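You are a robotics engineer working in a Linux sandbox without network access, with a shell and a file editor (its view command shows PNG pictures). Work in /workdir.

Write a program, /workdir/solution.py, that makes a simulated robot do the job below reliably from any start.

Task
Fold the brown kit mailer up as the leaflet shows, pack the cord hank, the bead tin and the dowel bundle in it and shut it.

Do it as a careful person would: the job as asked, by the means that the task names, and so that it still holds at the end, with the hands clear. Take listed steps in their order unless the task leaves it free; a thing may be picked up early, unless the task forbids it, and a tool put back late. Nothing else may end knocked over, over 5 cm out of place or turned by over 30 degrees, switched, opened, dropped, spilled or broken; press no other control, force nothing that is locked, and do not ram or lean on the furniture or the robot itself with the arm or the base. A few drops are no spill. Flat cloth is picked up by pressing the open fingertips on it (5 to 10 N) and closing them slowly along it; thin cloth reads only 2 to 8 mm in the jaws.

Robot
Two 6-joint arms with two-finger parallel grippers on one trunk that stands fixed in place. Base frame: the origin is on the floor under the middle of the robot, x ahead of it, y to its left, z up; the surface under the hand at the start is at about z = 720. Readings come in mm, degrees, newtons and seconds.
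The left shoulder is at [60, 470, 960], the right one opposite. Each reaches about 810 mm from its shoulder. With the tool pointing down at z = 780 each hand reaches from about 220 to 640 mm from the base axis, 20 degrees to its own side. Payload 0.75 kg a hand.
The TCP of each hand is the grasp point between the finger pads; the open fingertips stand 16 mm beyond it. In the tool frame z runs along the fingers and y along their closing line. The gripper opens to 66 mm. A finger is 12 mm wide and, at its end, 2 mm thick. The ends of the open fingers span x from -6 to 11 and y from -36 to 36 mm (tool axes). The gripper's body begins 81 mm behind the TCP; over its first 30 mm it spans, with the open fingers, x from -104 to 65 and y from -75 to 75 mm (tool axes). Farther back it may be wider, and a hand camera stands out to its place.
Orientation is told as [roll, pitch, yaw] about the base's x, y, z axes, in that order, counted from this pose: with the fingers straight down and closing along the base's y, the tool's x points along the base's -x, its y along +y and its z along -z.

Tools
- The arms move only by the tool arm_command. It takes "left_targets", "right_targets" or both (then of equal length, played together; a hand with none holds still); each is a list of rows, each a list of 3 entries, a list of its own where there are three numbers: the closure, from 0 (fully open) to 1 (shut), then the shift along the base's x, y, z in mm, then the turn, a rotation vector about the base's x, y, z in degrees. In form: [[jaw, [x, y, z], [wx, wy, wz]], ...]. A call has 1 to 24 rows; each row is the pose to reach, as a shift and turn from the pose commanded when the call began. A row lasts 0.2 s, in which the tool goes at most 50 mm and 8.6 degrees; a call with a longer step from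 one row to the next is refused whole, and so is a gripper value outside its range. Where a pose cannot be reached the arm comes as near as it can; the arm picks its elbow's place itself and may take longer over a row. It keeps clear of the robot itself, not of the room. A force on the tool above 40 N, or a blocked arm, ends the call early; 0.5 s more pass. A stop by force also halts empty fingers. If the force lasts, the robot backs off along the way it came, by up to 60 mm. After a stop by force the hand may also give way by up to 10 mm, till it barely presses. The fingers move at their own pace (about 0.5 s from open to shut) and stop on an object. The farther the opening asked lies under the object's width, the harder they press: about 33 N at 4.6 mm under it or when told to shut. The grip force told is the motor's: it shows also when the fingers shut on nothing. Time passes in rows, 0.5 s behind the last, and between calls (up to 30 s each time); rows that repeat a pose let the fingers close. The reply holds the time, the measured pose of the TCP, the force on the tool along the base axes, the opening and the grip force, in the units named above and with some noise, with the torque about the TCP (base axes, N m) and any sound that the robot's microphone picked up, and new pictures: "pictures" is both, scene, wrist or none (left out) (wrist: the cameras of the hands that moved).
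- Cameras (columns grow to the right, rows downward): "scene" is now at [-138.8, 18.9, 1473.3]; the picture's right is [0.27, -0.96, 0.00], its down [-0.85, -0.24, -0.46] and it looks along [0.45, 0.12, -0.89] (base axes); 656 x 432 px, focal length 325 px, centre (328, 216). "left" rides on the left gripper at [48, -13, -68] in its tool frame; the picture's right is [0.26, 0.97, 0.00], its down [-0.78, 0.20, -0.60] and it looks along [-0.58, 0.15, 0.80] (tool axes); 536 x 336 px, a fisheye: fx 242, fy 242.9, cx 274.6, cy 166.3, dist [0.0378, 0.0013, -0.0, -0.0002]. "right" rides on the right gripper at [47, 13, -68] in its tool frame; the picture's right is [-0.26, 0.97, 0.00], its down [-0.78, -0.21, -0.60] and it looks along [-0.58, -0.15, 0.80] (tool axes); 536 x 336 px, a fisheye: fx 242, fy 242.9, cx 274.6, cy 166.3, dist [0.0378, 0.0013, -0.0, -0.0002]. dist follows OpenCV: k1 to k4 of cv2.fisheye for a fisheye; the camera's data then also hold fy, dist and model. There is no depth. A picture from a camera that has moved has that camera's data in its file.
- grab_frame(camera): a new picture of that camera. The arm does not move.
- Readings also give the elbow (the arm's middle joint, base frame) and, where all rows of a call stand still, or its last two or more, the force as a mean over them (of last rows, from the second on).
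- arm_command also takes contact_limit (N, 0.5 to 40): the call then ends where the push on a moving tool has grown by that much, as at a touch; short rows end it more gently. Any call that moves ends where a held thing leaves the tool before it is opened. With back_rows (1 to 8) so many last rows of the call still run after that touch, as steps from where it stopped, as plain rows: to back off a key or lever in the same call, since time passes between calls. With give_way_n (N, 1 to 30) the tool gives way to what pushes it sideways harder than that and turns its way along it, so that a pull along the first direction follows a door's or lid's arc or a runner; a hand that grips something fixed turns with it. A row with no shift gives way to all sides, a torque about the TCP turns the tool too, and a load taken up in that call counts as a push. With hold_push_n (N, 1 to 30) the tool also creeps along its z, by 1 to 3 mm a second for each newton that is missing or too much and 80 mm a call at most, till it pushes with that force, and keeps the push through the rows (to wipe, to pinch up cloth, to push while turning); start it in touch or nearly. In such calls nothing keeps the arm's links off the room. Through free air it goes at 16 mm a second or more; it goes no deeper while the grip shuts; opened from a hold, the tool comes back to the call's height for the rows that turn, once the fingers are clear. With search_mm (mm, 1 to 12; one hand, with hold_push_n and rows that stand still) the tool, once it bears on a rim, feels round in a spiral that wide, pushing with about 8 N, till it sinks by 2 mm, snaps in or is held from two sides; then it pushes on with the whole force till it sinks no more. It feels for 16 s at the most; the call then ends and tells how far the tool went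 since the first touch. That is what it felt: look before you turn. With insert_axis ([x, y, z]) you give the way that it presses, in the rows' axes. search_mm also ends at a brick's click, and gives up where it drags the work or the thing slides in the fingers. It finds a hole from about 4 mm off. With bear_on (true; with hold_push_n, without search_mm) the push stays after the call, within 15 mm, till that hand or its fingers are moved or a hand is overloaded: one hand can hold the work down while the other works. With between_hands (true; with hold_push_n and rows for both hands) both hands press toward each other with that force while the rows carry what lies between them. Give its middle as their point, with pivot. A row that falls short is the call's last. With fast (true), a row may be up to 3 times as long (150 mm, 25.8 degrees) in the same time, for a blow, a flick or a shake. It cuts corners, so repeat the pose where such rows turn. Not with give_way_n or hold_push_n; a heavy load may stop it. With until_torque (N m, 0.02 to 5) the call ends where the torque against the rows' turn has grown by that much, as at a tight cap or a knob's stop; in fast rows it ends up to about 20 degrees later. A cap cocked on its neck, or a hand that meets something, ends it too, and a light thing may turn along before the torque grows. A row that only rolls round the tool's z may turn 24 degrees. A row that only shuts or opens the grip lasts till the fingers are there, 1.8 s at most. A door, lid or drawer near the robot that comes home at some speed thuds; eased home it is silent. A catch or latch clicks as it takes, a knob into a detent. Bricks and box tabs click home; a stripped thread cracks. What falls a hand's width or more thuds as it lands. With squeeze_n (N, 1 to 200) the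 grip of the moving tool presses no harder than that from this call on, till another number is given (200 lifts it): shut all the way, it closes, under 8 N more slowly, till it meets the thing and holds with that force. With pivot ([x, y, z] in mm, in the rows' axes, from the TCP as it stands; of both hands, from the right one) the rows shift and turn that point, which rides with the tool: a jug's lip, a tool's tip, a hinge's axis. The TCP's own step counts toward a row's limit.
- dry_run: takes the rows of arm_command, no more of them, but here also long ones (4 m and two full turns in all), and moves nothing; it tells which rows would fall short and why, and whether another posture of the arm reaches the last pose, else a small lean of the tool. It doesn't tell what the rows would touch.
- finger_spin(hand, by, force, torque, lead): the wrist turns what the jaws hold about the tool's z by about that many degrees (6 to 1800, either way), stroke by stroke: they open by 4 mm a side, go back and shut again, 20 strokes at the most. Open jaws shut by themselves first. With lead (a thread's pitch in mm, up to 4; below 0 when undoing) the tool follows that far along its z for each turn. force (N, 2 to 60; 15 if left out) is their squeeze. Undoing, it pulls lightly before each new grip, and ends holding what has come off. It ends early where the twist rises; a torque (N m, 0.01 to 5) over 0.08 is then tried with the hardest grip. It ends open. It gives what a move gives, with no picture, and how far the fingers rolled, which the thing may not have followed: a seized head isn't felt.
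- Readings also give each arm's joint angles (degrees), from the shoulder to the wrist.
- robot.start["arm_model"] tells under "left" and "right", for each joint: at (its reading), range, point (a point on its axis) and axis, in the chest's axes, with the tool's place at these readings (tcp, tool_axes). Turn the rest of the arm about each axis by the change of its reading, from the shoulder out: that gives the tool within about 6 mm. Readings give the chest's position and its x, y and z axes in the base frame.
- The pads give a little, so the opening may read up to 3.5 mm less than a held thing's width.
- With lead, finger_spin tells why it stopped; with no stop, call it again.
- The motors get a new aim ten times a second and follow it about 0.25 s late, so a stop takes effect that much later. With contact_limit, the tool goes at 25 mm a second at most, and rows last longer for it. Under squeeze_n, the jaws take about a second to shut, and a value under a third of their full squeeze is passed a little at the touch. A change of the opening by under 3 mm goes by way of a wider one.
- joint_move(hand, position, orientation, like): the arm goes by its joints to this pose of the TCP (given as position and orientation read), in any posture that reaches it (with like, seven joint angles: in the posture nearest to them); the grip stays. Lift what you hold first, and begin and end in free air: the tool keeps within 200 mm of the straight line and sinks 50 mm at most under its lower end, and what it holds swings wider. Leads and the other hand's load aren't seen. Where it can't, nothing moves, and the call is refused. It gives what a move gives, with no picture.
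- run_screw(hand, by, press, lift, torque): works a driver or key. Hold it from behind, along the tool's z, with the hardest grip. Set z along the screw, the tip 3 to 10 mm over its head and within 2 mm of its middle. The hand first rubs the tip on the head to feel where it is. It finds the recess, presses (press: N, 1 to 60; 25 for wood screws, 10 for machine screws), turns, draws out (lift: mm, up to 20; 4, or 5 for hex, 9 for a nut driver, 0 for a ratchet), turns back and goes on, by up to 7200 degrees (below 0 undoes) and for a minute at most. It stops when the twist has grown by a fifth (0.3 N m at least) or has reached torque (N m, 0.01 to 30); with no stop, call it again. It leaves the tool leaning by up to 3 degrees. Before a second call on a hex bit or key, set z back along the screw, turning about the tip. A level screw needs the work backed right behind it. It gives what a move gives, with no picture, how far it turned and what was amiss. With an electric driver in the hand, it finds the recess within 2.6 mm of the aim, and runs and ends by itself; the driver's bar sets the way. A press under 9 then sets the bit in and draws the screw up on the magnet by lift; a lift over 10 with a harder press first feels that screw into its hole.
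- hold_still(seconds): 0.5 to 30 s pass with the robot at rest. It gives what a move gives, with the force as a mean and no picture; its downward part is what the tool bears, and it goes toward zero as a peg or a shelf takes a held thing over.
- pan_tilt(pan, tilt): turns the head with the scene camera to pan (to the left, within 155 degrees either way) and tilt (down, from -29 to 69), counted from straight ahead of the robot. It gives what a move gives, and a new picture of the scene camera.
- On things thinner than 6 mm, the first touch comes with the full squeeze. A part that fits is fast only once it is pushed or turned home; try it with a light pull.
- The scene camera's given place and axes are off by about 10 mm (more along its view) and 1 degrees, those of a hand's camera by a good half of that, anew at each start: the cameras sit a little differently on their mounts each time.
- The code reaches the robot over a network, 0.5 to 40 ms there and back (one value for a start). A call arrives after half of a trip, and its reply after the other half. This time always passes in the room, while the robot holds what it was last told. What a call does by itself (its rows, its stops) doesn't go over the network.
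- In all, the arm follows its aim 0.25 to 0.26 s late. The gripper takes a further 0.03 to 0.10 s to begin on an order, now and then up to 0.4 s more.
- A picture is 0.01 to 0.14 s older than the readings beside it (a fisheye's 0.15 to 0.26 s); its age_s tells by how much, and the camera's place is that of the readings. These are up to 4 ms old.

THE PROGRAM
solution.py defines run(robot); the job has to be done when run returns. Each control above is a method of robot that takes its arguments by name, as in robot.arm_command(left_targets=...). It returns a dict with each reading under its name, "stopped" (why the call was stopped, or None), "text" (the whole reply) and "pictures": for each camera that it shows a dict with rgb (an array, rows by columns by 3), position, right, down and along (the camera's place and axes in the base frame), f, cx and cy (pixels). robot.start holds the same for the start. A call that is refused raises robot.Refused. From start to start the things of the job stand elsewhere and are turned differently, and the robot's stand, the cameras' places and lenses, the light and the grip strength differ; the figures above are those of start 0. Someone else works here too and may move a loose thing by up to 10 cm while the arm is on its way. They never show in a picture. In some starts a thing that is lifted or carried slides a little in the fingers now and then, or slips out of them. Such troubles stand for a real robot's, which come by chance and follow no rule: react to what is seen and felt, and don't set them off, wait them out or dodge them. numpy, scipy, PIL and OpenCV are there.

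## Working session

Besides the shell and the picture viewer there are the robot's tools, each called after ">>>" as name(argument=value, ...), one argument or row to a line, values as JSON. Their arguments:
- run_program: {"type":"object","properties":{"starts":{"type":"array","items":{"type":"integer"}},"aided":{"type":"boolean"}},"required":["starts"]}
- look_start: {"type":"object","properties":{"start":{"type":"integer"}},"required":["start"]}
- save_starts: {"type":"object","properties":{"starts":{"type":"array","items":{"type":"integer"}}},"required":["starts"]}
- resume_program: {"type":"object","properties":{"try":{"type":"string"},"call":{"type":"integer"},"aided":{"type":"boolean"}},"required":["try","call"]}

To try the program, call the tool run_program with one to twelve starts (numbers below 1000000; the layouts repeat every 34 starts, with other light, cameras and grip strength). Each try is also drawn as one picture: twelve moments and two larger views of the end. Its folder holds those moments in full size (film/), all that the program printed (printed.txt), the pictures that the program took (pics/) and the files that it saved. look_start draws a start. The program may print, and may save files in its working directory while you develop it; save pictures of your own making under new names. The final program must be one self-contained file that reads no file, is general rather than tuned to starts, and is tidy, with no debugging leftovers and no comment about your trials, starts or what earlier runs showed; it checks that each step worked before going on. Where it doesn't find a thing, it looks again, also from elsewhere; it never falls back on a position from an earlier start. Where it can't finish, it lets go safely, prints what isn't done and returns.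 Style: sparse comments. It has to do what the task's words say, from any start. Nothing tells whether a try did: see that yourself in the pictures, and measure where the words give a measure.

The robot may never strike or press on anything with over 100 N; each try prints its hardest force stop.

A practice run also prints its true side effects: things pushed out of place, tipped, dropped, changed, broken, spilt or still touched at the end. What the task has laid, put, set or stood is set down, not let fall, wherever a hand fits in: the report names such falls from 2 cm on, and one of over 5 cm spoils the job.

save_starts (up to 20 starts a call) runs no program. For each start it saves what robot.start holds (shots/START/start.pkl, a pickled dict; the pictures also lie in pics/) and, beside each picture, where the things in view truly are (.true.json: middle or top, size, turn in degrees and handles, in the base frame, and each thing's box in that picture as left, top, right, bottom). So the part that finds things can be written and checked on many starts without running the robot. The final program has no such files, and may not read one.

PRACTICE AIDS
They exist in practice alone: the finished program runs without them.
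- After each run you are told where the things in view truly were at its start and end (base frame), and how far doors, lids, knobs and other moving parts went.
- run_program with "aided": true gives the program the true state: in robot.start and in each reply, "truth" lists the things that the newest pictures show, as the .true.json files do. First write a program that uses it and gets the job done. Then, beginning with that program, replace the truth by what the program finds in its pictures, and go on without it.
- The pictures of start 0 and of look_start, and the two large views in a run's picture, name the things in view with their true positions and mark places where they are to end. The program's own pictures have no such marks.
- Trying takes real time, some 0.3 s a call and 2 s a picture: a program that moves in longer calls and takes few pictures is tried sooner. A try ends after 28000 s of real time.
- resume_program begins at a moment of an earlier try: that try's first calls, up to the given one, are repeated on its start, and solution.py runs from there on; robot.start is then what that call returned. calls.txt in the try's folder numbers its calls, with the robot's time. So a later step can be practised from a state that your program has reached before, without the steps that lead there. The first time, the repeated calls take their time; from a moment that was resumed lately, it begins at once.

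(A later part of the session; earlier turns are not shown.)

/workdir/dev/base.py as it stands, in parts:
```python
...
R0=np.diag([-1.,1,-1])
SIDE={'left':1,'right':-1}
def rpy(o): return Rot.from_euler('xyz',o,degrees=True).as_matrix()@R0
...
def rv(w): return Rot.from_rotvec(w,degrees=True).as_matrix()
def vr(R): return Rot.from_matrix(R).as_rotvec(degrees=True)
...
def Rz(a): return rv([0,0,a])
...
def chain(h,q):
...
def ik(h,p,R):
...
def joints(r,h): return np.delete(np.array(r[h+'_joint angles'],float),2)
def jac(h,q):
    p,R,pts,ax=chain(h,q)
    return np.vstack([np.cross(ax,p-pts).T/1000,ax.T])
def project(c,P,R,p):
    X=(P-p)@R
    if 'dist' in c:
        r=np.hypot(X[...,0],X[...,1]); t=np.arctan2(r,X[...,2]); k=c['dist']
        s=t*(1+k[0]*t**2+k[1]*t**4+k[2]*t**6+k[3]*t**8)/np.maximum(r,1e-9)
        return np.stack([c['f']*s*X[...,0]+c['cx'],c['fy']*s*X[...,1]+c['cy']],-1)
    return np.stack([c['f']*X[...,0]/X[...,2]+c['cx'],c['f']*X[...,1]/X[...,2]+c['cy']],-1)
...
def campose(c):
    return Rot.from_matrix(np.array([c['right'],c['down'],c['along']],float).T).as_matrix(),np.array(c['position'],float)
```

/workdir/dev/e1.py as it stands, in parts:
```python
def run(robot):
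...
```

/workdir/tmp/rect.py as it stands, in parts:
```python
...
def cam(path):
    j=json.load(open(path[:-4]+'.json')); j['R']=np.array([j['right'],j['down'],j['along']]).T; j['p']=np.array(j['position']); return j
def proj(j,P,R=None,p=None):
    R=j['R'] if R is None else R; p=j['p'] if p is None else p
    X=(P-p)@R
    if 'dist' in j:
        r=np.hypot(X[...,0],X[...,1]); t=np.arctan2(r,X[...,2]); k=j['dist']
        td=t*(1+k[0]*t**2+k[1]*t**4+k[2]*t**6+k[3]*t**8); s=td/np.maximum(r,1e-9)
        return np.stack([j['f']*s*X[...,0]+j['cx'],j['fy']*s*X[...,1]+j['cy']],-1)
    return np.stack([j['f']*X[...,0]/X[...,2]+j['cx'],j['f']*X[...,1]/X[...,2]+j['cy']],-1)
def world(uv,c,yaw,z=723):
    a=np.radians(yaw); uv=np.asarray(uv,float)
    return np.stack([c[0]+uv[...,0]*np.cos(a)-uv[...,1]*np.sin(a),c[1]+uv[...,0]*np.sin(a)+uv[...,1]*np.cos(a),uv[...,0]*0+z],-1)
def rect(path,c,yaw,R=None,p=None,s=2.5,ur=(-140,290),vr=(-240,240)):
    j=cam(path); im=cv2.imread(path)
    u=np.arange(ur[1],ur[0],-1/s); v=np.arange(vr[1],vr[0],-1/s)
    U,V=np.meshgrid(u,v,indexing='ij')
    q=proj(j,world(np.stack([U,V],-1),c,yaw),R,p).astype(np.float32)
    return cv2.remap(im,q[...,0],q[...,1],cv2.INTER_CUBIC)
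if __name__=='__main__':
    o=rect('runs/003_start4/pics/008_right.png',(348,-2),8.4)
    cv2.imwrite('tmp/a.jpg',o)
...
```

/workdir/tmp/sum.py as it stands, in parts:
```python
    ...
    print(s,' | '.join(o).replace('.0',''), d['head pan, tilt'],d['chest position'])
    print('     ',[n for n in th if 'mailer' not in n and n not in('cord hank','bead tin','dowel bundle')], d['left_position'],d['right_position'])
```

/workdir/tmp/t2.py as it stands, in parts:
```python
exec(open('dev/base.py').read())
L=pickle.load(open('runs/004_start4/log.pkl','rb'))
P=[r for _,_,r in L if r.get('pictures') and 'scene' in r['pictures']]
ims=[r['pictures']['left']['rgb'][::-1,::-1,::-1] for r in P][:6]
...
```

View /workdir/tmp/a.jpg

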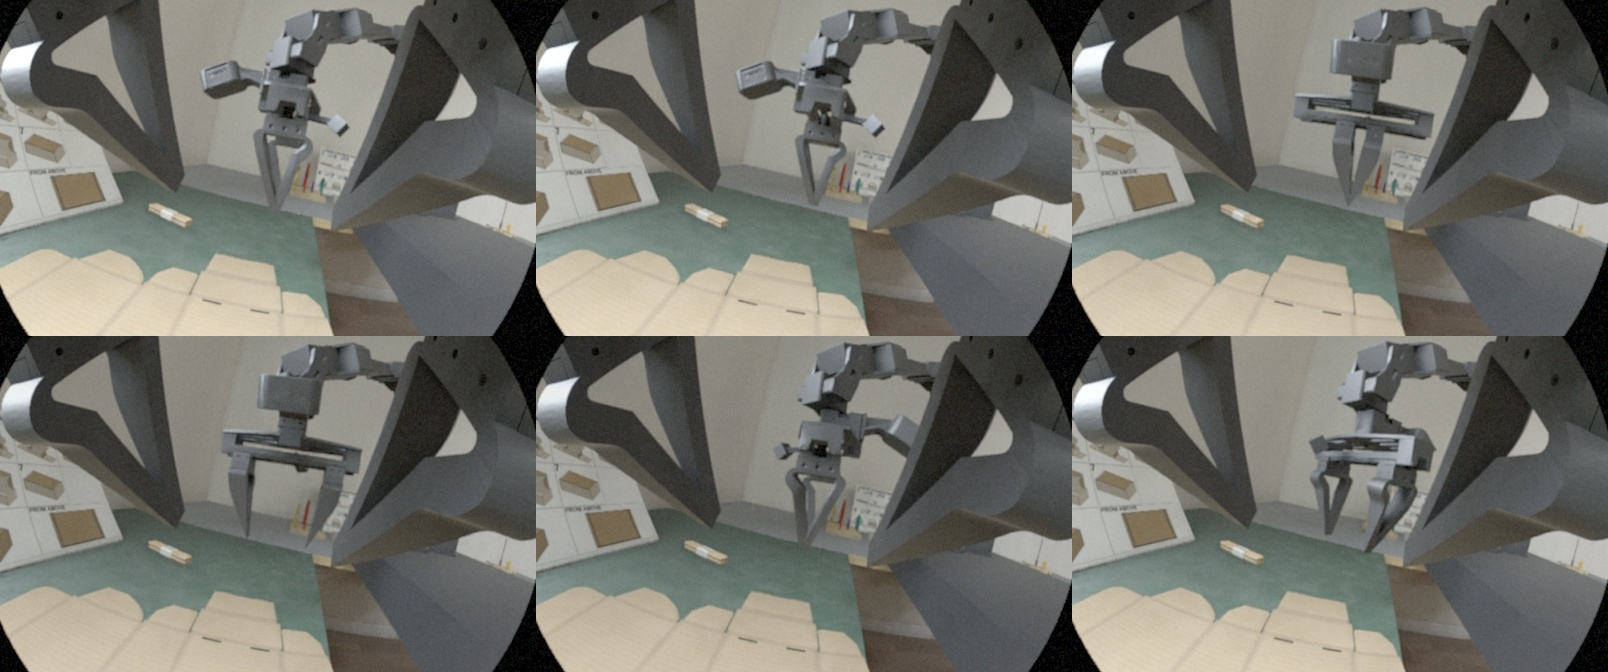

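View /workdir/tmp/b.jpg

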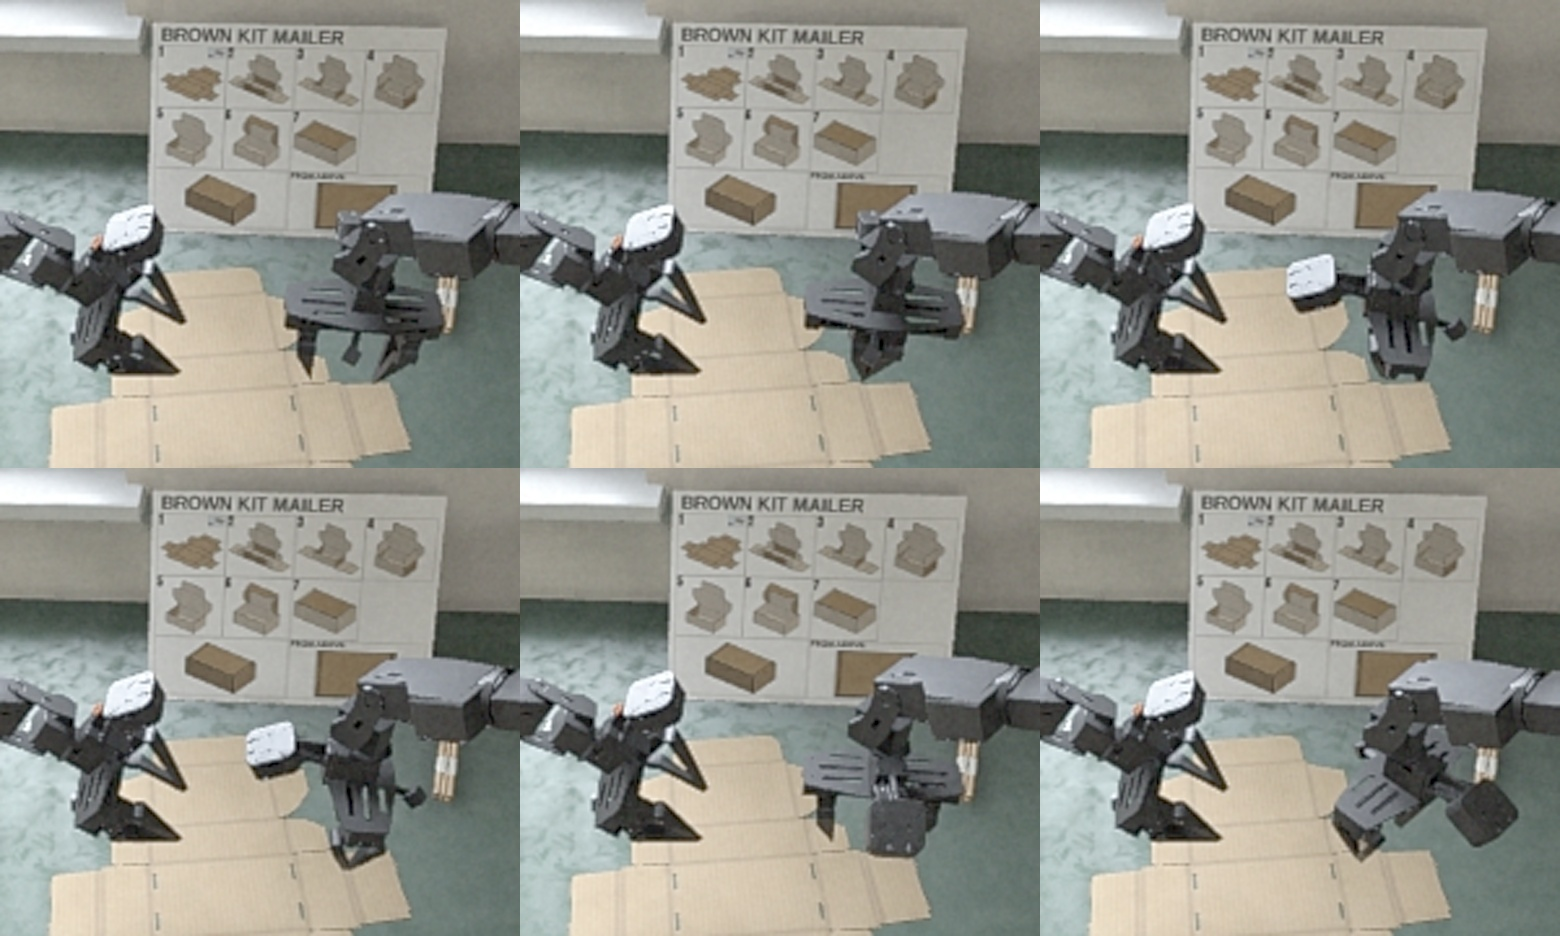

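```bash
cd /workdir; cat > tmp/t3.py <<'E'
exec(open('dev/base.py').read())
L=pickle.load(open('runs/004_start4/log.pkl','rb'))
P=[r for _,_,r in L if r.get('pictures') and 'scene' in r['pictures']]
out=[]
for k,ax in((1,0),(2,1),(3,1)):
    r=P[k]; c=r['pictures']['left']; Rc,pc=campose(c); R=rpy(r['right_orientation']); p=np.array(r['right_position'])
    s=3.; a=np.arange(-110,90,1/s); z=np.arange(-200,40,1/s)
    Z,A=np.meshgrid(z,a,indexing='ij'); X=np.zeros(Z.shape+(3,)); X[...,ax]=A; X[...,2]=Z
    q=project(c,X@R.T+p,Rc,pc).astype(np.float32)
    im=cv2.remap(c['rgb'][:,:,::-1].copy(),q[...,0],q[...,1],cv2.INTER_CUBIC); im=(255*(im/255.)**0.6).astype(np.uint8)
    for t in range(-100,90,20):
        cv2.line(im,(int((t+110)*s),0),(int((t+110)*s),720),(0,255,255) if t else (0,0,255),1); cv2.putText(im,str(t),(int((t+110)*s),12),0,.4,(0,0,0))
    for t in range(-200,40,20):
        cv2.line(im,(0,int((t+200)*s)),(600,int((t+200)*s)),(0,255,255) if t else (0,0,255),1); cv2.putText(im,str(t),(0,int((t+200)*s)),0,.4,(0,0,0))
    out.append(im); print(R.T@(pc-p),r['right_finger_gap'])
cv2.imwrite('tmp/a.jpg',np.hstack(out))
E
python3 tmp/t3.py
```

```text
[ 12.6 267.4 -45.9] 0.0
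[-266.1   11.4  -46.2] 0.0
[-265.3   12.1  -45.6] 65.6
```

View /workdir/tmp/a.jpg

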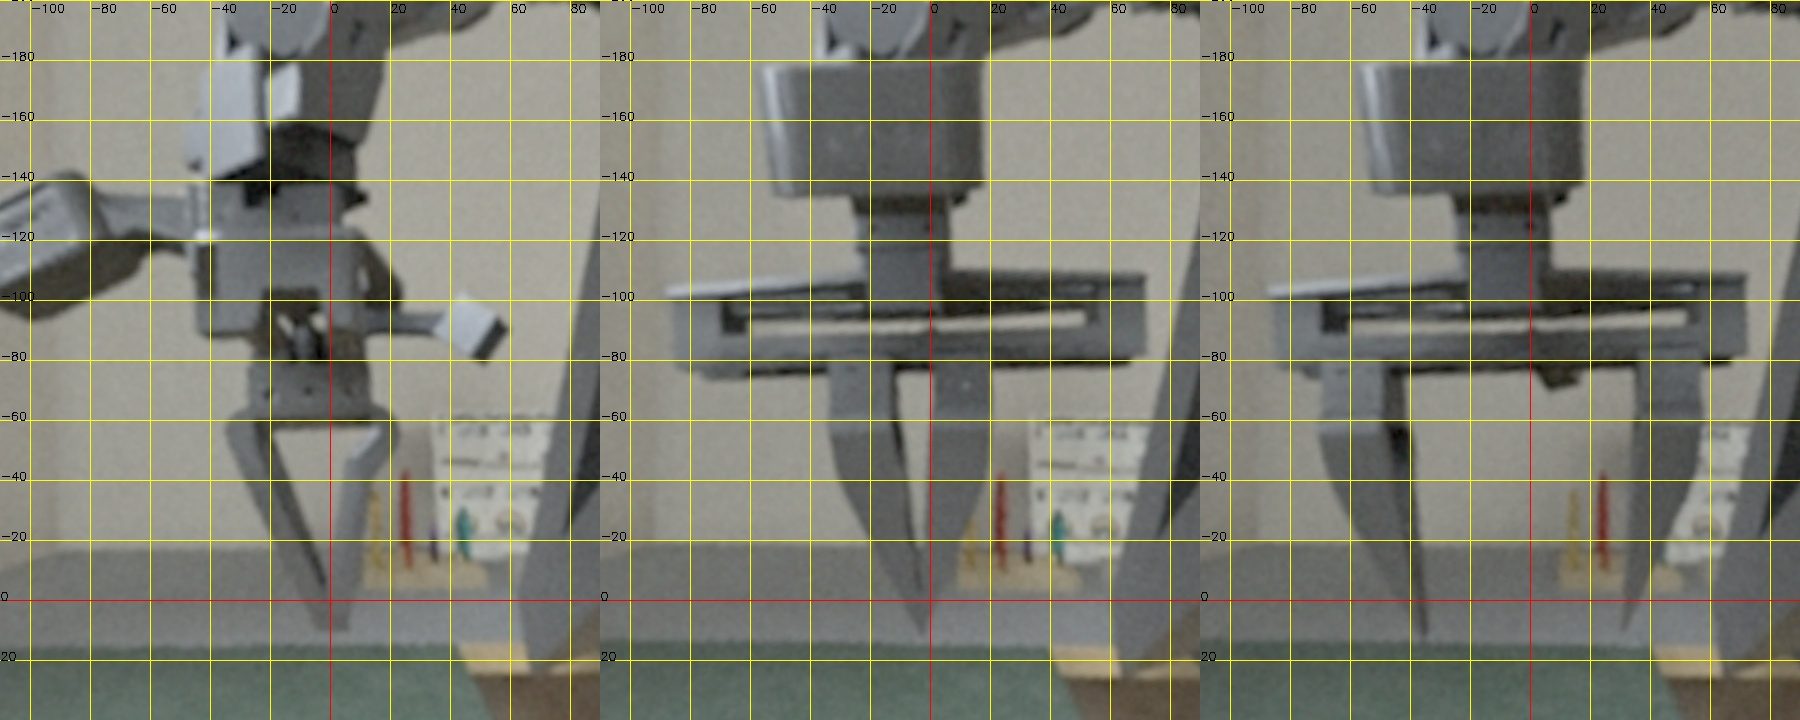

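```bash
cd /workdir; cat > tmp/t4.py <<'E'
import sys; sys.path.insert(0,'tmp')
from rect import *
path='runs/003_start4/pics/008_right.png'; j=cam(path); c=(348,-2); yaw=8.4
px=np.array([(848,577),(848,838),(412,840),(815,438),(812,186),(994,838),(278,840),(992,600),(273,600)],float)
uv=np.array([(54,-93.2),(-54,-93.2),(-54,93.2),(112,-82),(216.7,-82),(-52,-153),(-52,153),(45,-154.6),(50,154.6)])
q=proj(j,world(np.stack([290-px[:,1]/2.5,240-px[:,0]/2.5],-1),c,yaw))
W=np.ones((9,2)); 
def f(x):
    R=Rot.from_rotvec(x[:3]).as_matrix()@j['R']
    return ((proj(j,world(uv,c,yaw),R,j['p']+x[3:])-q)*W)[:5].ravel()
s=least_squares(f,np.zeros(6),x_scale=[.01]*3+[3]*3); x=s.x; print(np.degrees(x[:3]),x[3:],s.fun.round(1))
R=Rot.from_rotvec(x[:3]).as_matrix()@j['R']
o=rect(path,c,yaw,R,j['p']+x[3:],s=3.5,ur=(-120,280),vr=(-230,20))
for u in range(-120,280,20):
    y=int((280-u)*3.5); cv2.line(o,(0,y),(900,y),(255,255,0),1); cv2.putText(o,str(u),(0,y),0,.45,(0,0,255))
for v in range(0,230,20):
    x_=int((20+v)*3.5); cv2.line(o,(x_,0),(x_,1400),(255,255,0),1); cv2.putText(o,str(v),(x_,12),0,.45,(0,0,255))
cv2.imwrite('tmp/a.jpg',o)
E
python3 tmp/t4.py
```

```text
[ 3.64285064  0.35932557 -0.50788762] [-8.12014373 -7.07250933 10.52568084] [ 1.1  0.1  0.1  0.2 -0.  -0.5 -0.5  0.2 -0.7 -0. ]
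```

View /workdir/tmp/a.jpg

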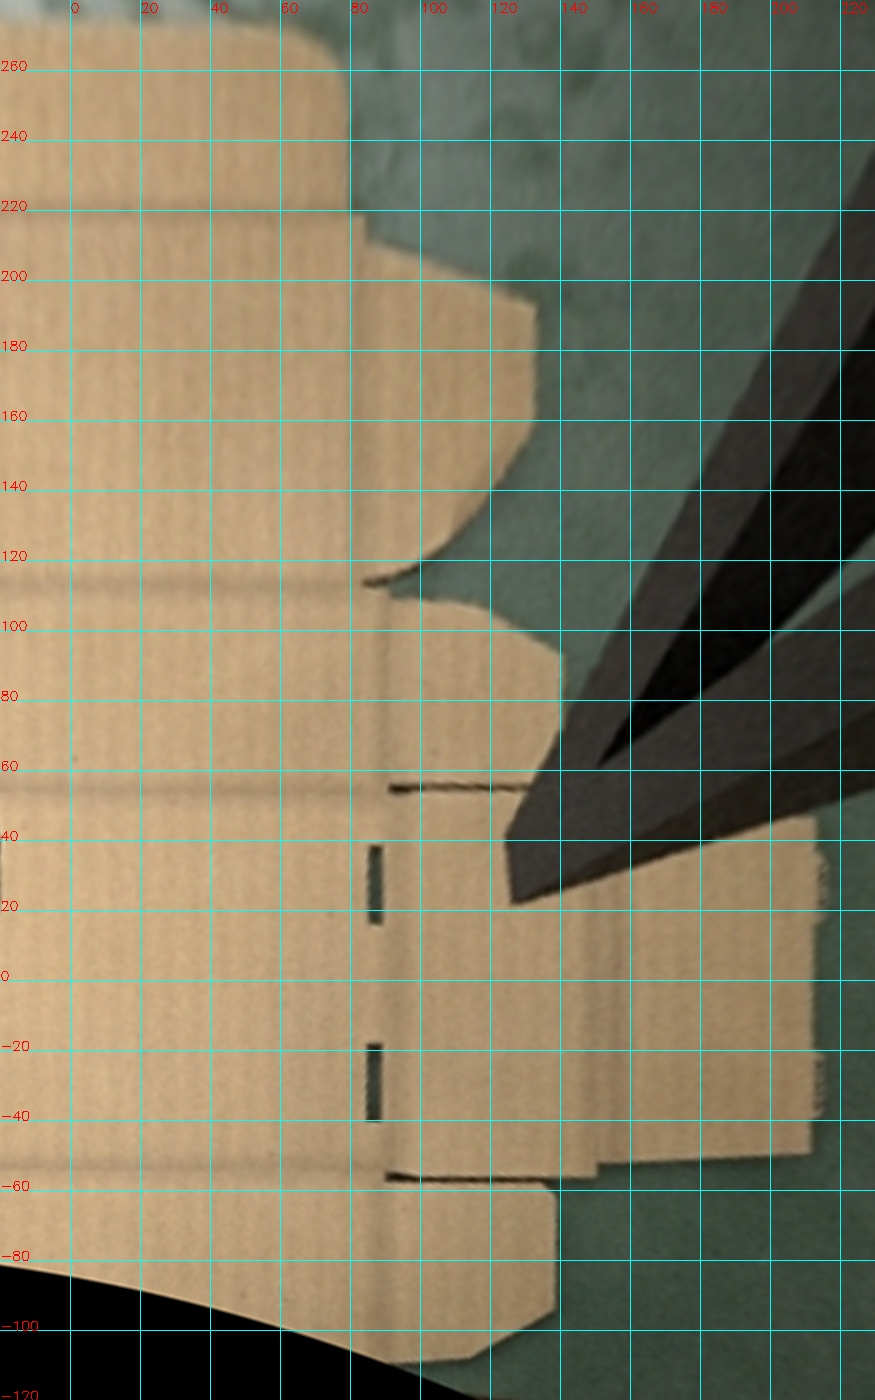

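```bash
cd /workdir; cat > dev/flatfit.py <<'E'
HALF=[(269,0),(269,58),(266,69),(259,76),(250,79),(217.5,79),(217.5,83.5),(211,83.5),(192,132),(159,132),(135,116),(122,105),(116,94),None,
      (109,92),(108,114),(93,139),(61,139),None,(55,141),(55,151),(51,151),(48,213),(40,213),None,(15,213),(-15,213),None,(-40,213),(-48,213),(-51,151),(-55,151),(-55,141),None,
      (-61,139),(-93,139),(-108,114),(-109,92),(-111,88),(-111,20),None,(39,85),(17,85),(17,89),(39,89),None,(-17,85),(-39,85),(-39,89),(-17,89)]
def flat_edges(step=5):
    P=[];N=[];I=[]
    for s in (1,-1):
        for i,(a,b) in enumerate(zip(HALF,HALF[1:])):
            if a is None or b is None: continue
            a=np.array(a,float);b=np.array(b,float);L=np.linalg.norm(b-a)
            if L<6: continue
            t=(b-a)/L; n=np.array([t[1],-t[0]]); k=max(1,int(L/step))
            for f in (np.arange(k)+.5)/k:
                p=a+t*(1.5+(L-3)*f); P.append([p[0],s*p[1],2.8]); N.append([n[0],s*n[1],0]); I.append(i)
    return np.array(P),np.array(N),np.array(I)
def cardness(rgb):
    im=cv2.GaussianBlur(rgb.astype(np.float32),(0,0),.6)
    return im[...,0]-.75*im[...,1]-.25*im[...,2]
def sample(im,q): return cv2.remap(im,q[...,0].astype(np.float32),q[...,1].astype(np.float32),cv2.INTER_LINEAR,borderMode=cv2.BORDER_REPLICATE)
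def fit_cam(c,origin,B,R,p,sig=(4,12),ranges=(30,20,12,8,5,3,3),dbg=False):
    P,N,I=flat_edges(); P=P@B.T+origin; N=N@B.T
    ch=cardness(c['rgb']); g=cv2.GaussianBlur(c['rgb'].astype(np.float32),(0,0),.5)[...,0]; Hh,W=ch.shape
    x=np.zeros(6); pose=lambda x:(rv(x[:3])@R,p+x[3:])
    for rg in ranges:
        Rc,pc=pose(x)
        Q=P.copy(); Q[:,2]-=2.8*(((pc-P)*N).sum(1)>0)*0.5
        q=project(c,Q,Rc,pc); T=np.cross(N,[0,0,1]); t=project(c,Q+T,Rc,pc)-q; n=np.stack([t[:,1],-t[:,0]],1); n/=np.linalg.norm(n,axis=1,keepdims=True)
        n*=np.sign(((project(c,Q+N,Rc,pc)-q)*n).sum(1))[:,None]
        ok=(q[:,0]>4)&(q[:,0]<W-5)&(q[:,1]>4)&(q[:,1]<Hh-5)&(((Q-pc)@Rc)[:,2]>0)
        s=np.arange(-rg-1,rg+1.01,.5); G=q[:,None]+s[None,:,None]*n[:,None]
        a=sample(ch,G); d=a[:,:-4]-a[:,4:]; b=sample(g,G); db=b[:,:-4]-b[:,4:]; s=s[2:-2]
        sc=d if rg>3 else np.where(d>2,db,0)
        k=np.clip(sc.argmax(1),1,len(s)-2); i=np.arange(len(k)); y0,y1,y2=sc[i,k-1],sc[i,k],sc[i,k+1]
        off=s[k]+.5*np.clip(.5*(y0-y2)/np.minimum(y0-2*y1+y2,-1e-6),-1,1)
        ok&=(d[i,k]>6)&(b[i,k+4]>.3*b[i,k])
        tgt=q+off[:,None]*n
        f=lambda x:np.r_[((project(c,Q[ok],*pose(x))-tgt[ok])*n[ok]).sum(1)/(rg/6),x[:3]/sig[0],x[3:]/sig[1]]
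        r=least_squares(f,x,loss='cauchy'); x=r.x
    res=r.fun[:-6]*rg/6
    if dbg: return pose(x),res,I[ok],Q[ok],tgt[ok],N[ok]
    return pose(x),(np.abs(res)<1).sum(),np.median(np.abs(res))
E
cat > tmp/t5.py <<'E'
for f in('base','hands','flatfit'): exec(open(f'dev/{f}.py').read())
out=[];ims=[]
for run,c0,yaw in(('004_start4',(348,-2),8.4),('004_start8',(310,-10),-9.0)):
  L=pickle.load(open(f'runs/{run}/log.pkl','rb')); o=np.array([*c0,720.]); B=Rz(yaw)
  for cp,cR,r in L:
    if not r.get('pictures') or 'scene' in r['pictures']: continue
    for h,c in r['pictures'].items():
        R,p=campose(c); (R1,p1),res,I,Q,tg,N=fit_cam(c,o,B,R,p,dbg=True)
        Rt=rpy(r[h+'_orientation']); pt=np.array(r[h+'_position']); D=R1@R.T
        tip=p1+D@(pt+16*Rt[:,2]-p)-(pt+16*Rt[:,2])
        print(run[-1],h,len(res),(abs(res)<1).sum(),np.median(abs(res)).round(2),'rot',vr(D),'tool',Rt.T@vr(D),'tip',tip,'F',r[h+'_contact_force'])
        out.append((run,h,r,cp[h],cR[h],R1,p1,o,B))
        im=c['rgb'][:,:,::-1].copy()
        for q in project(c,flat_edges()[0]@B.T+o,R1,p1): cv2.circle(im,tuple(int(v) for v in q),1,(0,0,255),-1)
        ims.append(cv2.resize(im,None,fx=.6,fy=.6,interpolation=cv2.INTER_AREA))
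pickle.dump(out,open('tmp/fits.pkl','wb'))
cv2.imwrite('tmp/a.jpg',np.vstack([np.hstack(ims[i*5:i*5+5]) for i in range(8)][::2]))
E
python3 tmp/t5.py
```

```text
4 left 197 165 0.31 rot [ 0.9 -0.5 -0.6] tool [-0.9 -0.3  0.7] tip [-1.2 -2.2 -0.9] F [-4.6, 4.9, 2.3]
4 left 188 167 0.26 rot [ 0.8 -1.5  0.1] tool [-1.5  0.9 -0. ] tip [-4.6  0.5  0.9] F [-8.0, 8.8, 2.3]
4 left 137 127 0.2 rot [ 1.2 -1.   0.1] tool [-1.5  0.7  0.1] tip [-5.4 -0.4  0.6] F [6.4, -5.9, -5.0]
4 left 204 185 0.18 rot [ 0.9 -1.1 -0.2] tool [-1.2  0.8  0.2] tip [-2.3 -0.2 -0.9] F [8.4, -7.0, -5.0]
4 left 141 122 0.27 rot [ 1.2 -1.2  0.1] tool [-1.5  0.6  0.1] tip [-5.5 -0.2  0.8] F [-7.2, 7.2, 2.6]
4 left 188 163 0.3 rot [ 1.1 -0.7 -0.3] tool [-0.9 -0.9  0.3] tip [-0.1 -3.3 -1.7] F [-6.5, 11.6, -1.4]
4 left 180 160 0.31 rot [ 0.9 -0.8 -0.3] tool [-0.5 -1.1  0.2] tip [ 0.1 -2.3 -1.7] F [-9.3, 13.3, 0.5]
4 left 191 164 0.28 rot [ 0.9 -0.7 -0.4] tool [-1.1 -0.3  0.5] tip [-1.1 -1.9 -0.8] F [7.2, -9.5, -3.1]
4 left 178 150 0.27 rot [ 0.9 -1.3 -0.1] tool [-1.4  0.8  0.1] tip [-3.7  0.1  0.6] F [-7.8, 8.0, 2.4]
4 left 174 165 0.21 rot [ 0.9 -0.4 -0.8] tool [-1.   0.1  0.7] tip [-1.9 -2.1 -0.4] F [6.6, -7.3, -4.2]
4 right 123 101 0.24 rot [ 3.3 -0.1 -1.4] tool [-2.5 -2.5  0.1] tip [ 1.8 -9.5  9.8] F [-10.2, -9.3, 2.9]
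4 right 175 132 0.32 rot [ 2.   1.7 -0.5] tool [-2.  -1.3  1. ] tip [-5.  -7.9  5.5] F [4.8, 9.5, -5.3]
4 right 165 133 0.39 rot [ 2.6 -0.7 -1.8] tool [-2.6 -1.6  1.1] tip [-1.8 -5.7  9.7] F [7.8, 6.5, -3.0]
4 right 163 139 0.23 rot [ 2.7  0.9 -0.8] tool [ 0.1 -2.9  0.1] tip [ 4.6 -6.5  9.1] F [-10.4, -6.1, 1.1]
4 right 136 115 0.28 rot [ 3.1  0.  -0.6] tool [-3.  -0.9  0.5] tip [-5.6 -5.1 10. ] F [-10.6, -11.9, 0.3]
4 right 188 161 0.23 rot [ 2.4 -0.1 -1.2] tool [-2.1 -1.2  1.2] tip [-3.8 -6.4  8.5] F [9.1, 10.0, -3.7]
4 right 211 192 0.23 rot [ 3.   0.2 -1.1] tool [-2.7 -1.7  0.5] tip [-3.2 -4.1  9.2] F [-1.1, -0.5, -5.2]
4 right 209 177 0.18 rot [ 3.3 -0.6 -1.9] tool [-2.8 -2.6 -0.2] tip [ 1.4 -6.4 11.5] F [-10.2, -5.1, 1.8]
4 right 186 150 0.22 rot [ 2.3  0.5 -0.9] tool [-0.6 -2.   1.3] tip [-1.7 -9.6  5.1] F [7.4, 6.3, -4.3]
4 right 121 99 0.26 rot [ 2.9  0.8 -0.7] tool [-0.4 -3.1  0.3] tip [  3.7 -10.9   9.2] F [-11.7, -9.3, 1.5]
8 left 134 111 0.19 rot [-1.  -0.6  1.7] tool [ 1.  -1.  -1.5] tip [-2.   1.4 -0.2] F [-7.5, 8.8, 2.2]
8 left 159 141 0.23 rot [-0.9 -0.4  1.9] tool [ 0.8 -1.3 -1.5] tip [-0.6  1.3 -0.4] F [7.1, -8.3, -5.5]
8 left 168 152 0.22 rot [-0.9 -0.7  1.4] tool [ 1.2 -0.8 -1.2] tip [-3.9  1.6 -1.4] F [-5.5, 7.6, -2.0]
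8 left 191 183 0.17 rot [-1.4 -0.3  1.6] tool [ 0.1 -1.6 -1.4] tip [-1.1  0.6 -2.1] F [8.1, -10.5, -2.7]
8 left 234 221 0.16 rot [-0.2 -0.   1.9] tool [ 0.5 -1.1 -1.5] tip [-1.1  0.  -0.8] F [2.9, -2.7, 1.1]
8 left 188 161 0.17 rot [-0.7 -0.4  2. ] tool [ 0.6 -1.5 -1.3] tip [-1.   0.8 -1.3] F [-4.1, 3.8, 2.2]
8 left 147 119 0.25 rot [-0.7 -0.5  1.9] tool [ 0.9 -1.1 -1.5] tip [-1.2  1.  -0.4] F [-6.4, 7.1, 2.8]
8 left 164 146 0.21 rot [-1.2 -0.   1.6] tool [ 0.6 -1.1 -1.6] tip [-1.8  1.3 -1.1] F [4.9, -8.7, -4.8]
8 left 126 119 0.16 rot [-0.9  0.1  1.9] tool [-0.4 -1.5 -1.5] tip [-0.9  1.1 -0.8] F [-9.3, 9.1, 1.3]
8 left 138 106 0.27 rot [-1.  -0.5  1.8] tool [ 0.8 -1.3 -1.5] tip [-0.8  2.  -0.7] F [7.6, -8.4, -4.4]
8 right 138 127 0.19 rot [-3.3 -3.9  5.9] tool [ 4.3  0.7 -6.5] tip [ 4.2 -2.7 -1.1] F [-5.0, -6.9, 1.1]
8 right 158 117 0.29 rot [-2.6 -2.9  7.5] tool [ 1.3  1.8 -8.1] tip [-11.3   3.1  -5.6] F [5.7, 5.2, -5.4]
8 right 148 127 0.25 rot [-1.9 -2.9  7.4] tool [ 2.8  2.1 -7.4] tip [-11.1  -3.2  -8.3] F [-5.6, -3.9, 2.5]
8 right 196 172 0.29 rot [-2.9 -4.2  5.8] tool [ 4.2 -2.1 -6.2] tip [ -4.2  -6.7 -10.5] F [0.0, 0.4, -3.9]
8 right 182 167 0.24 rot [-2.  -4.   7.4] tool [ 0.4  1.6 -8.5] tip [-11.4   4.1  -6.5] F [3.6, 6.1, -2.7]
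8 right 123 110 0.26 rot [-3.  -3.4  7.2] tool [ 2.1 -0.5 -8.2] tip [-8.2 -0.5 -6.3] F [-5.5, -5.8, 2.0]
8 right 186 155 0.3 rot [-3.2 -3.   6.4] tool [ 2.7  3.1 -6.6] tip [-0.2 -5.7 -5.5] F [0.1, 1.8, -6.4]
8 right 186 155 0.21 rot [-3.6 -5.5  5.1] tool [-0.5 -4.5 -7. ] tip [ 2.1  0.7 -0.5] F [-2.9, -8.3, -0.1]
8 right 162 124 0.24 rot [-2.6 -2.5  7.7] tool [-0.1  1.9 -8.3] tip [-0.3  1.3 -3. ] F [1.5, 3.2, 0.0]
8 right 185 144 0.35 rot [-3.2 -2.5  6.7] tool [ 2.2  2.9 -7. ] tip [ 1.5 -4.7 -3.2] F [-6.3, -5.4, 0.1]
```

View /workdir/tmp/a.jpg

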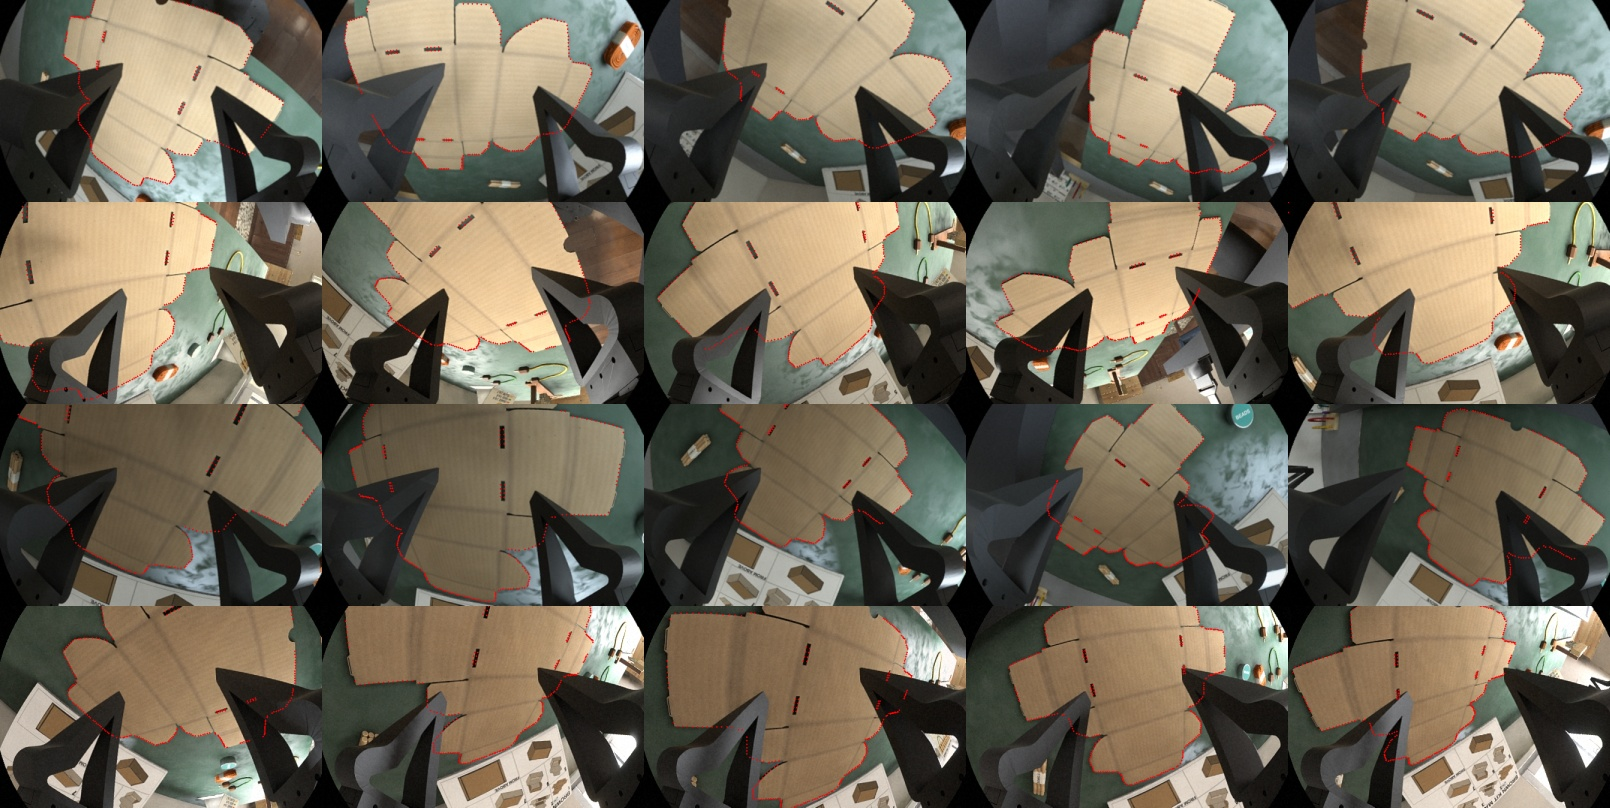

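```bash
cd /workdir; cat > tmp/t6.py <<'E'
for f in('base','hands','flatfit'): exec(open(f'dev/{f}.py').read())
np.set_printoptions(precision=2)
F=pickle.load(open('tmp/fits.pkl','rb'))
for run in('004_start4','004_start8'):
 for h in SIDE:
  D=[f for f in F if f[0]==run and f[1]==h]
  def model(x,f):
    r=f[2]; pt=np.array(r[h+'_position']); Rt=rpy(r[h+'_orientation']); Rc,pc=campose(r['pictures'][h])
    q=joints(r,h); p0,R0_,pts,ax=chain(h,q)
    tau=jac(h,q).T@np.r_[r[h+'_contact_force'],r[h+'_ft_torque']]
    g=np.cross(p0-100*R0_[:,2]-pts,[0,0,-1.]); g=(g*ax).sum(1)/300
    p1,R1,_,_=chain(h,q+x[:6]+x[15:21]*g+x[21:27]*tau)
    Dm=R1@R0_.T; pt2=pt+p1-p0; Rt2=Dm@Rt
    Rc2=Rt2@rv(x[6:9])@Rt.T@Rc; pc2=pt2+Rt2@(Rt.T@(pc-pt)+x[9:12])
    Rb=Rz(x[14]); o=f[7]
    Rm=Rb@f[5]; pm=o+Rb@(f[6]-o)+[x[12],x[13],0]
    e=vr(Rc2@Rm.T); tipm=pm+Rm@Rc.T@(pt-pc); tip2=pc2+Rc2@Rc.T@(pt-pc)
    return np.r_[e*3,tip2-tipm]
  for name,sg in(('offs',np.r_[[3]*6,[.6]*3,[4]*3,.3,.3,.3,[1e-3]*6,[1e-3]*6]),('grav',np.r_[[3]*6,[.6]*3,[4]*3,.3,.3,.3,[2]*6,[1e-3]*6]),('tau',np.r_[[3]*6,[.6]*3,[4]*3,.3,.3,.3,[1e-3]*6,[1]*6])):
    s=least_squares(lambda x:np.r_[np.concatenate([model(x,f) for f in D])/.5,x/sg],np.zeros(27),x_scale=sg)
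    e=np.array([model(s.x,f) for f in D])
    print(run,h,name,'rms rot',(e[:,:3]/3).std(0),'pos',e[:,3:].std(0),'q',s.x[:6],'cam',s.x[6:12],s.x[15:21] if name=='grav' else s.x[21:27] if name=='tau' else s.x[12:15])
E
python3 tmp/t6.py
```

```text
004_start4 left offs rms rot [0.14 0.07 0.17] pos [1.11 0.45 0.82] q [ 0.47 -0.02  0.1  -1.16 -0.27  0.5 ] cam [-0.5   0.18  0.05 -0.55 -3.58 -0.34] [ 0.17 -0.21 -0.36]
004_start4 left grav rms rot [0.12 0.1  0.19] pos [0.81 0.6  0.71] q [ 0.46  0.75 -1.53 -1.22 -0.36  0.62] cam [-0.42  0.22  0.04 -0.41 -4.03  0.  ] [-0.   -0.55  2.   -0.06  1.77 -0.  ]
004_start4 left tau rms rot [0.1  0.12 0.16] pos [0.83 0.57 0.79] q [ 0.5  -0.22  0.27 -1.26 -0.37  0.71] cam [-0.41  0.22  0.05 -0.7  -3.85  0.34] [0.08 0.03 0.   0.05 0.05 0.94]
004_start4 right offs rms rot [0.16 0.15 0.15] pos [0.62 0.85 0.7 ] q [-0.77 -0.44  0.69  2.37 -0.84 -1.92] cam [-0.8  -0.64 -0.05  7.59 -1.07 -7.22] [0.37 0.52 0.46]
004_start4 right grav rms rot [0.15 0.18 0.13] pos [0.48 0.69 0.57] q [-0.77  0.18 -0.99  2.42 -0.9  -1.95] cam [-0.84 -0.6  -0.05  7.62 -0.94 -7.58] [-0.   -0.36  1.89  0.73 -1.71 -0.  ]
004_start4 right tau rms rot [0.19 0.19 0.14] pos [0.54 0.69 0.53] q [-0.78 -0.6   0.93  2.58 -1.05 -2.  ] cam [-0.72 -0.53 -0.05  7.41 -1.08 -6.8 ] [-0.04  0.   -0.01  0.3   0.11  0.51]
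004_start8 left offs rms rot [0.13 0.12 0.1 ] pos [0.73 0.75 0.3 ] q [-0.05 -0.65  0.88  0.51 -0.93  0.93] cam [ 0.18 -0.65 -0.07  1.91  1.52  3.01] [ 0.24 -0.45 -0.08]
004_start8 left grav rms rot [0.11 0.14 0.09] pos [0.67 0.73 0.25] q [-0.05 -0.72  0.18  0.49 -0.91  0.86] cam [ 0.23 -0.6  -0.07  1.87  1.47  3.14] [-0.    0.03  0.76  0.52  0.5  -0.  ]
004_start8 left tau rms rot [0.15 0.15 0.1 ] pos [0.69 0.62 0.27] q [-0.04 -0.77  1.03  0.52 -1.06  0.96] cam [ 0.18 -0.6  -0.07  1.78  1.48  3.11] [-0.03  0.04  0.01 -0.05  0.03  0.29]
004_start8 right offs rms rot [0.13 0.18 0.08] pos [0.77 0.57 0.76] q [ 1.47  0.63 -0.58 -5.35  0.72 -2.25] cam [-0.01 -0.4  -0.05  0.79 -1.89  0.33] [-0.2  -0.45  0.38]
004_start8 right grav rms rot [0.11 0.16 0.06] pos [0.77 0.45 0.56] q [ 1.51  1.46 -1.68 -5.6   0.61 -2.08] cam [-0.12 -0.38 -0.06  1.02 -1.61 -0.68] [ 0.   -0.47  1.22 -1.97  0.49  0.  ]
004_start8 right tau rms rot [0.12 0.18 0.06] pos [0.81 0.49 0.74] q [ 1.5   0.62 -0.54 -5.42  0.67 -2.1 ] cam [-0.05 -0.42 -0.05  0.65 -1.85  0.42] [-0.04 -0.02 -0.   -0.49  0.07 -0.11]
```

```bash
cd /workdir; cat > tmp/t7.py <<'E'
for f in('base','hands','flatfit'): exec(open(f'dev/{f}.py').read())
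np.set_printoptions(precision=2)
for run in('004_start4','004_start8'):
  L=pickle.load(open(f'runs/{run}/log.pkl','rb'))[:23]
  for h in SIDE:
    prev=None; E=[];T=[];G=[]
    for cp,cR,r in L:
        qc=ik(h,cp[h],cR[h]); qm=ik(h,np.array(r[h+'_position']),rpy(r[h+'_orientation']))
        if prev is not None and abs(qc-prev).max()>1:
            tau=jac(h,qm).T@np.r_[r.get(h+'_mean force',r[h+'_contact_force']),r[h+'_ft_torque']]
            if run[-1]=='4' and h=='right': print(h,'dq',(qc-prev).round(0),'err',qc-qm,'tau',tau)
            E.append(qc-qm);T.append(tau)
        prev=qc
    E=np.array(E);T=np.array(T)
    print(run,h,'slope,icpt',[np.polyfit(T[:,j],E[:,j],1) for j in range(6)],'err range',E.min(0),E.max(0))
E
python3 tmp/t7.py
```

```text
004_start4 left slope,icpt [array([-0.14,  0.22]), array([ 0.43, -0.46]), array([-0.12, -0.28]), array([-1.72, -0.3 ]), array([ 0.01, -0.28]), array([8.47, 0.07])] err range [-0.2  -1.28 -1.41 -1.61 -1.54 -0.94] [0.75 0.67 0.47 0.74 0.78 1.03]
right dq [ 17.  54. -48.  46. -10. -44.] err [ 0.13  0.64 -1.51 -0.28  0.16 -0.18] tau [ 1.35  0.28  2.76 -0.59  1.95 -0.04]
right dq [ 19. -15.  20. -61. -10.  15.] err [ 0.52 -0.84 -0.02 -1.69 -0.13  1.97] tau [ 0.41 -0.01 -3.68 -0.18 -2.56 -0.  ]
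right dq [-20.  -3.   8.  53.  -8.  13.] err [-0.14 -0.71 -0.54 -0.61  0.3   0.42] tau [-0.9   0.94 -2.62  0.17 -1.71 -0.04]
right dq [ -9.  15. -25. -14.  29. -94.] err [ 0.16 -0.41  0.46 -0.53 -1.76 -0.41] tau [ 0.99  0.94  3.56 -0.17  2.29  0.09]
right dq [ 15.   4. -13.  -8. -10. 111.] err [ 0.21  0.71 -1.9  -0.47  1.    0.48] tau [ 0.7   1.47  4.08 -0.16  2.69  0.02]
right dq [  5. -23.  37.  11. -26.  -7.] err [ 0.27 -0.82 -0.29 -0.23 -0.18  0.19] tau [-0.63  0.79 -2.56  0.05 -1.51 -0.05]
right dq [ -5.  -7.  -1.   1.  26. -16.] err [ 0.25 -0.77 -1.12 -0.71  0.15  0.58] tau [ 0.36  2.33  1.66 -0.31 -0.03  0.  ]
right dq [-20.  24. -17.  15.  15. -23.] err [ 0.3   0.55 -1.6  -0.51  0.44  0.16] tau [ 1.32  0.47  2.91 -0.7   1.83 -0.03]
right dq [ 20. -29.  38. -29. -45. -21.] err [ 0.64 -0.99  0.66 -2.07 -1.6   2.45] tau [-0.61  0.5  -2.6   0.06 -1.38  0.02]
right dq [ -9.  39. -55.  17.  35. -28.] err [ 0.18 -0.13 -0.25 -0.57 -1.35  0.08] tau [ 1.17  0.72  2.96 -0.36  2.18 -0.02]
right dq [-12. -58.  57. -30.   4.  94.] err [ 0.01 -0.03  0.34 -0.48 -0.31  0.49] tau [ 0.16 -0.17 -2.54  0.02 -1.85 -0.02]
004_start4 right slope,icpt [array([-0.  ,  0.23]), array([-0.1 , -0.18]), array([-0.17, -0.47]), array([-0.59, -0.86]), array([ 0.01, -0.3 ]), array([1.56, 0.58])] err range [-0.14 -0.99 -1.9  -2.07 -1.76 -0.41] [ 0.64  0.71  0.66 -0.23  1.    2.45]
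004_start8 left slope,icpt [array([ 0.04, -0.02]), array([-0.43, -0.04]), array([-0.1 , -0.71]), array([-0.74,  0.  ]), array([-0.05,  0.27]), array([ 2.74, -0.22])] err range [-0.21 -1.27 -1.44 -0.84 -0.59 -0.6 ] [0.29 0.64 0.18 0.61 1.02 0.44]
004_start8 right slope,icpt [array([-0.03,  0.16]), array([-0.59,  0.41]), array([-0.22,  0.01]), array([-0.2 , -0.65]), array([ 0.21, -0.67]), array([7.73, 0.24])] err range [-0.19 -1.19 -1.07 -1.8  -2.7  -0.8 ] [0.6  1.09 1.01 0.96 0.4  2.3 ]
```

```bash
cd /workdir; cat > tmp/t7.py <<'E'
for f in('base','hands','flatfit'): exec(open(f'dev/{f}.py').read())
np.set_printoptions(precision=2)
for run,st in(('004_start4',4),('004_start8',8)):
  L=pickle.load(open(f'runs/{run}/log.pkl','rb'))[:23]; S=pickle.load(open(f'shots/{st}/start.pkl','rb'))
  for h in SIDE:
    Rs=rpy(S[h+'_orientation']); print(S[h+'_orientation'],S[h+'_contact_force'])
    def data(x):
      prev=None; E=[];T=[];G=[]
      for cp,cR,r in L:
        qc=ik(h,cp[h]+x[:3],cR[h]@Rs.T@rv(x[3:6])@R0); qm=ik(h,np.array(r[h+'_position']),rpy(r[h+'_orientation']))
        if prev is not None and abs(qc-prev).max()>1:
            tau=jac(h,qm).T@np.r_[r.get(h+'_mean force',r[h+'_contact_force']),r[h+'_ft_torque']]
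            p0,R_,pts,ax=chain(h,qm)
            E.append(qc-qm);T.append(tau);G.append(np.sign(qc-prev))
        prev=qc
      return np.array(E),np.array(T),np.array(G)
    def f(x):
        E,T,G=data(x); return np.r_[(E-T*x[6:12]-x[12:18]).ravel(),x[:3]/30,x[3:6]/3,x[12:18]/3]
    s=least_squares(f,np.zeros(18)); E,T,G=data(s.x)
    print(run,h,'init',s.x[:6],'slope',s.x[6:12],'icpt',s.x[12:],'res',(E-T*s.x[6:12]-s.x[12:18]).std(0))
    if st==4 and h=='right':
        for e,t,g in zip(E,T,G): print(g.astype(int),e,t)
E
python3 tmp/t7.py
```

```text
[0.4, 0.7, -0.1] [0.3, 0.5, -0.6]
004_start4 left init [ 1.78  2.37  7.05 -0.23  0.05  0.16] slope [ 0.04  0.23 -0.09 -0.44 -0.05  2.55] icpt [-0.26 -1.34  0.03  0.06  0.02 -0.16] res [0.16 0.63 0.25 0.31 0.36 0.22]
[-0.7, 0.4, 0.2] [0.2, -0.4, -0.4]
004_start4 right init [ 0.82  1.71  7.89  0.12 -0.3   0.18] slope [-0.02 -0.07 -0.18 -0.65  0.09 -0.45] icpt [ 0.07 -0.88 -0.76 -0.06  0.18  0.18] res [0.12 0.68 0.21 0.17 0.22 0.29]
[ 1  1 -1  1 -1 -1] [ 0.01 -0.12 -1.26  0.65  0.16 -0.44] [ 1.35  0.28  2.76 -0.59  1.95 -0.04]
[ 1 -1  1 -1 -1  1] [ 0.13 -1.68 -0.33 -0.2   0.25  0.39] [ 0.41 -0.01 -3.68 -0.18 -2.56 -0.  ]
[-1 -1  1  1 -1  1] [-0.11 -1.72 -0.26 -0.12  0.02  0.37] [-0.9   0.94 -2.62  0.17 -1.71 -0.04]
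[-1  1 -1 -1  1 -1] [-0.05 -0.4  -0.98  0.08  0.33 -0.27] [ 0.99  0.94  3.56 -0.17  2.29  0.09]
[ 1  1 -1 -1 -1  1] [ 0.18 -0.25 -1.44 -0.1   0.48  0.38] [ 0.7   1.47  4.08 -0.16  2.69  0.02]
[ 1 -1  1  1 -1 -1] [ 0.27 -1.67 -0.22  0.18 -0.43  0.04] [-0.63  0.79 -2.56  0.05 -1.51 -0.05]
[-1 -1 -1  1  1 -1] [ 0.1  -1.5  -1.38 -0.1   0.33  0.52] [ 0.36  2.33  1.66 -0.31 -0.03  0.  ]
[-1  1 -1  1  1 -1] [ 0.17 -0.29 -1.38  0.35  0.55  0.22] [ 1.32  0.47  2.91 -0.7   1.83 -0.03]
[ 1 -1  1 -1 -1 -1] [ 0.13 -1.69 -0.04 -0.09 -0.17  0.44] [-0.61  0.5  -2.6   0.06 -1.38  0.02]
[-1  1 -1  1  1 -1] [-0.08 -0.13 -1.56  0.19  0.36  0.14] [ 1.17  0.72  2.96 -0.36  2.18 -0.02]
[-1 -1  1 -1  1  1] [-0.04 -0.95 -0.27 -0.05  0.23  0.3 ] [ 0.16 -0.17 -2.54  0.02 -1.85 -0.02]
[0.4, 0.7, -0.1] [1.0, -0.4, 1.1]
004_start8 left init [-1.77 -0.4   4.72  0.01  0.1  -0.04] slope [ 0.01 -0.35 -0.07 -0.64 -0.08 -0.08] icpt [ 0.15 -0.95 -0.09  0.12 -0.09  0.04] res [0.11 0.58 0.14 0.27 0.26 0.18]
[-0.7, 0.6, 0.3] [-0.4, -0.2, 0.4]
004_start8 right init [1.36 1.43 8.63 0.4  0.2  0.03] slope [-0.08 -0.51 -0.19 -0.27  0.03  1.71] icpt [-0.17 -0.51 -0.4   0.12  0.28  0.03] res [0.16 0.33 0.2  0.28 0.27 0.3 ]
```

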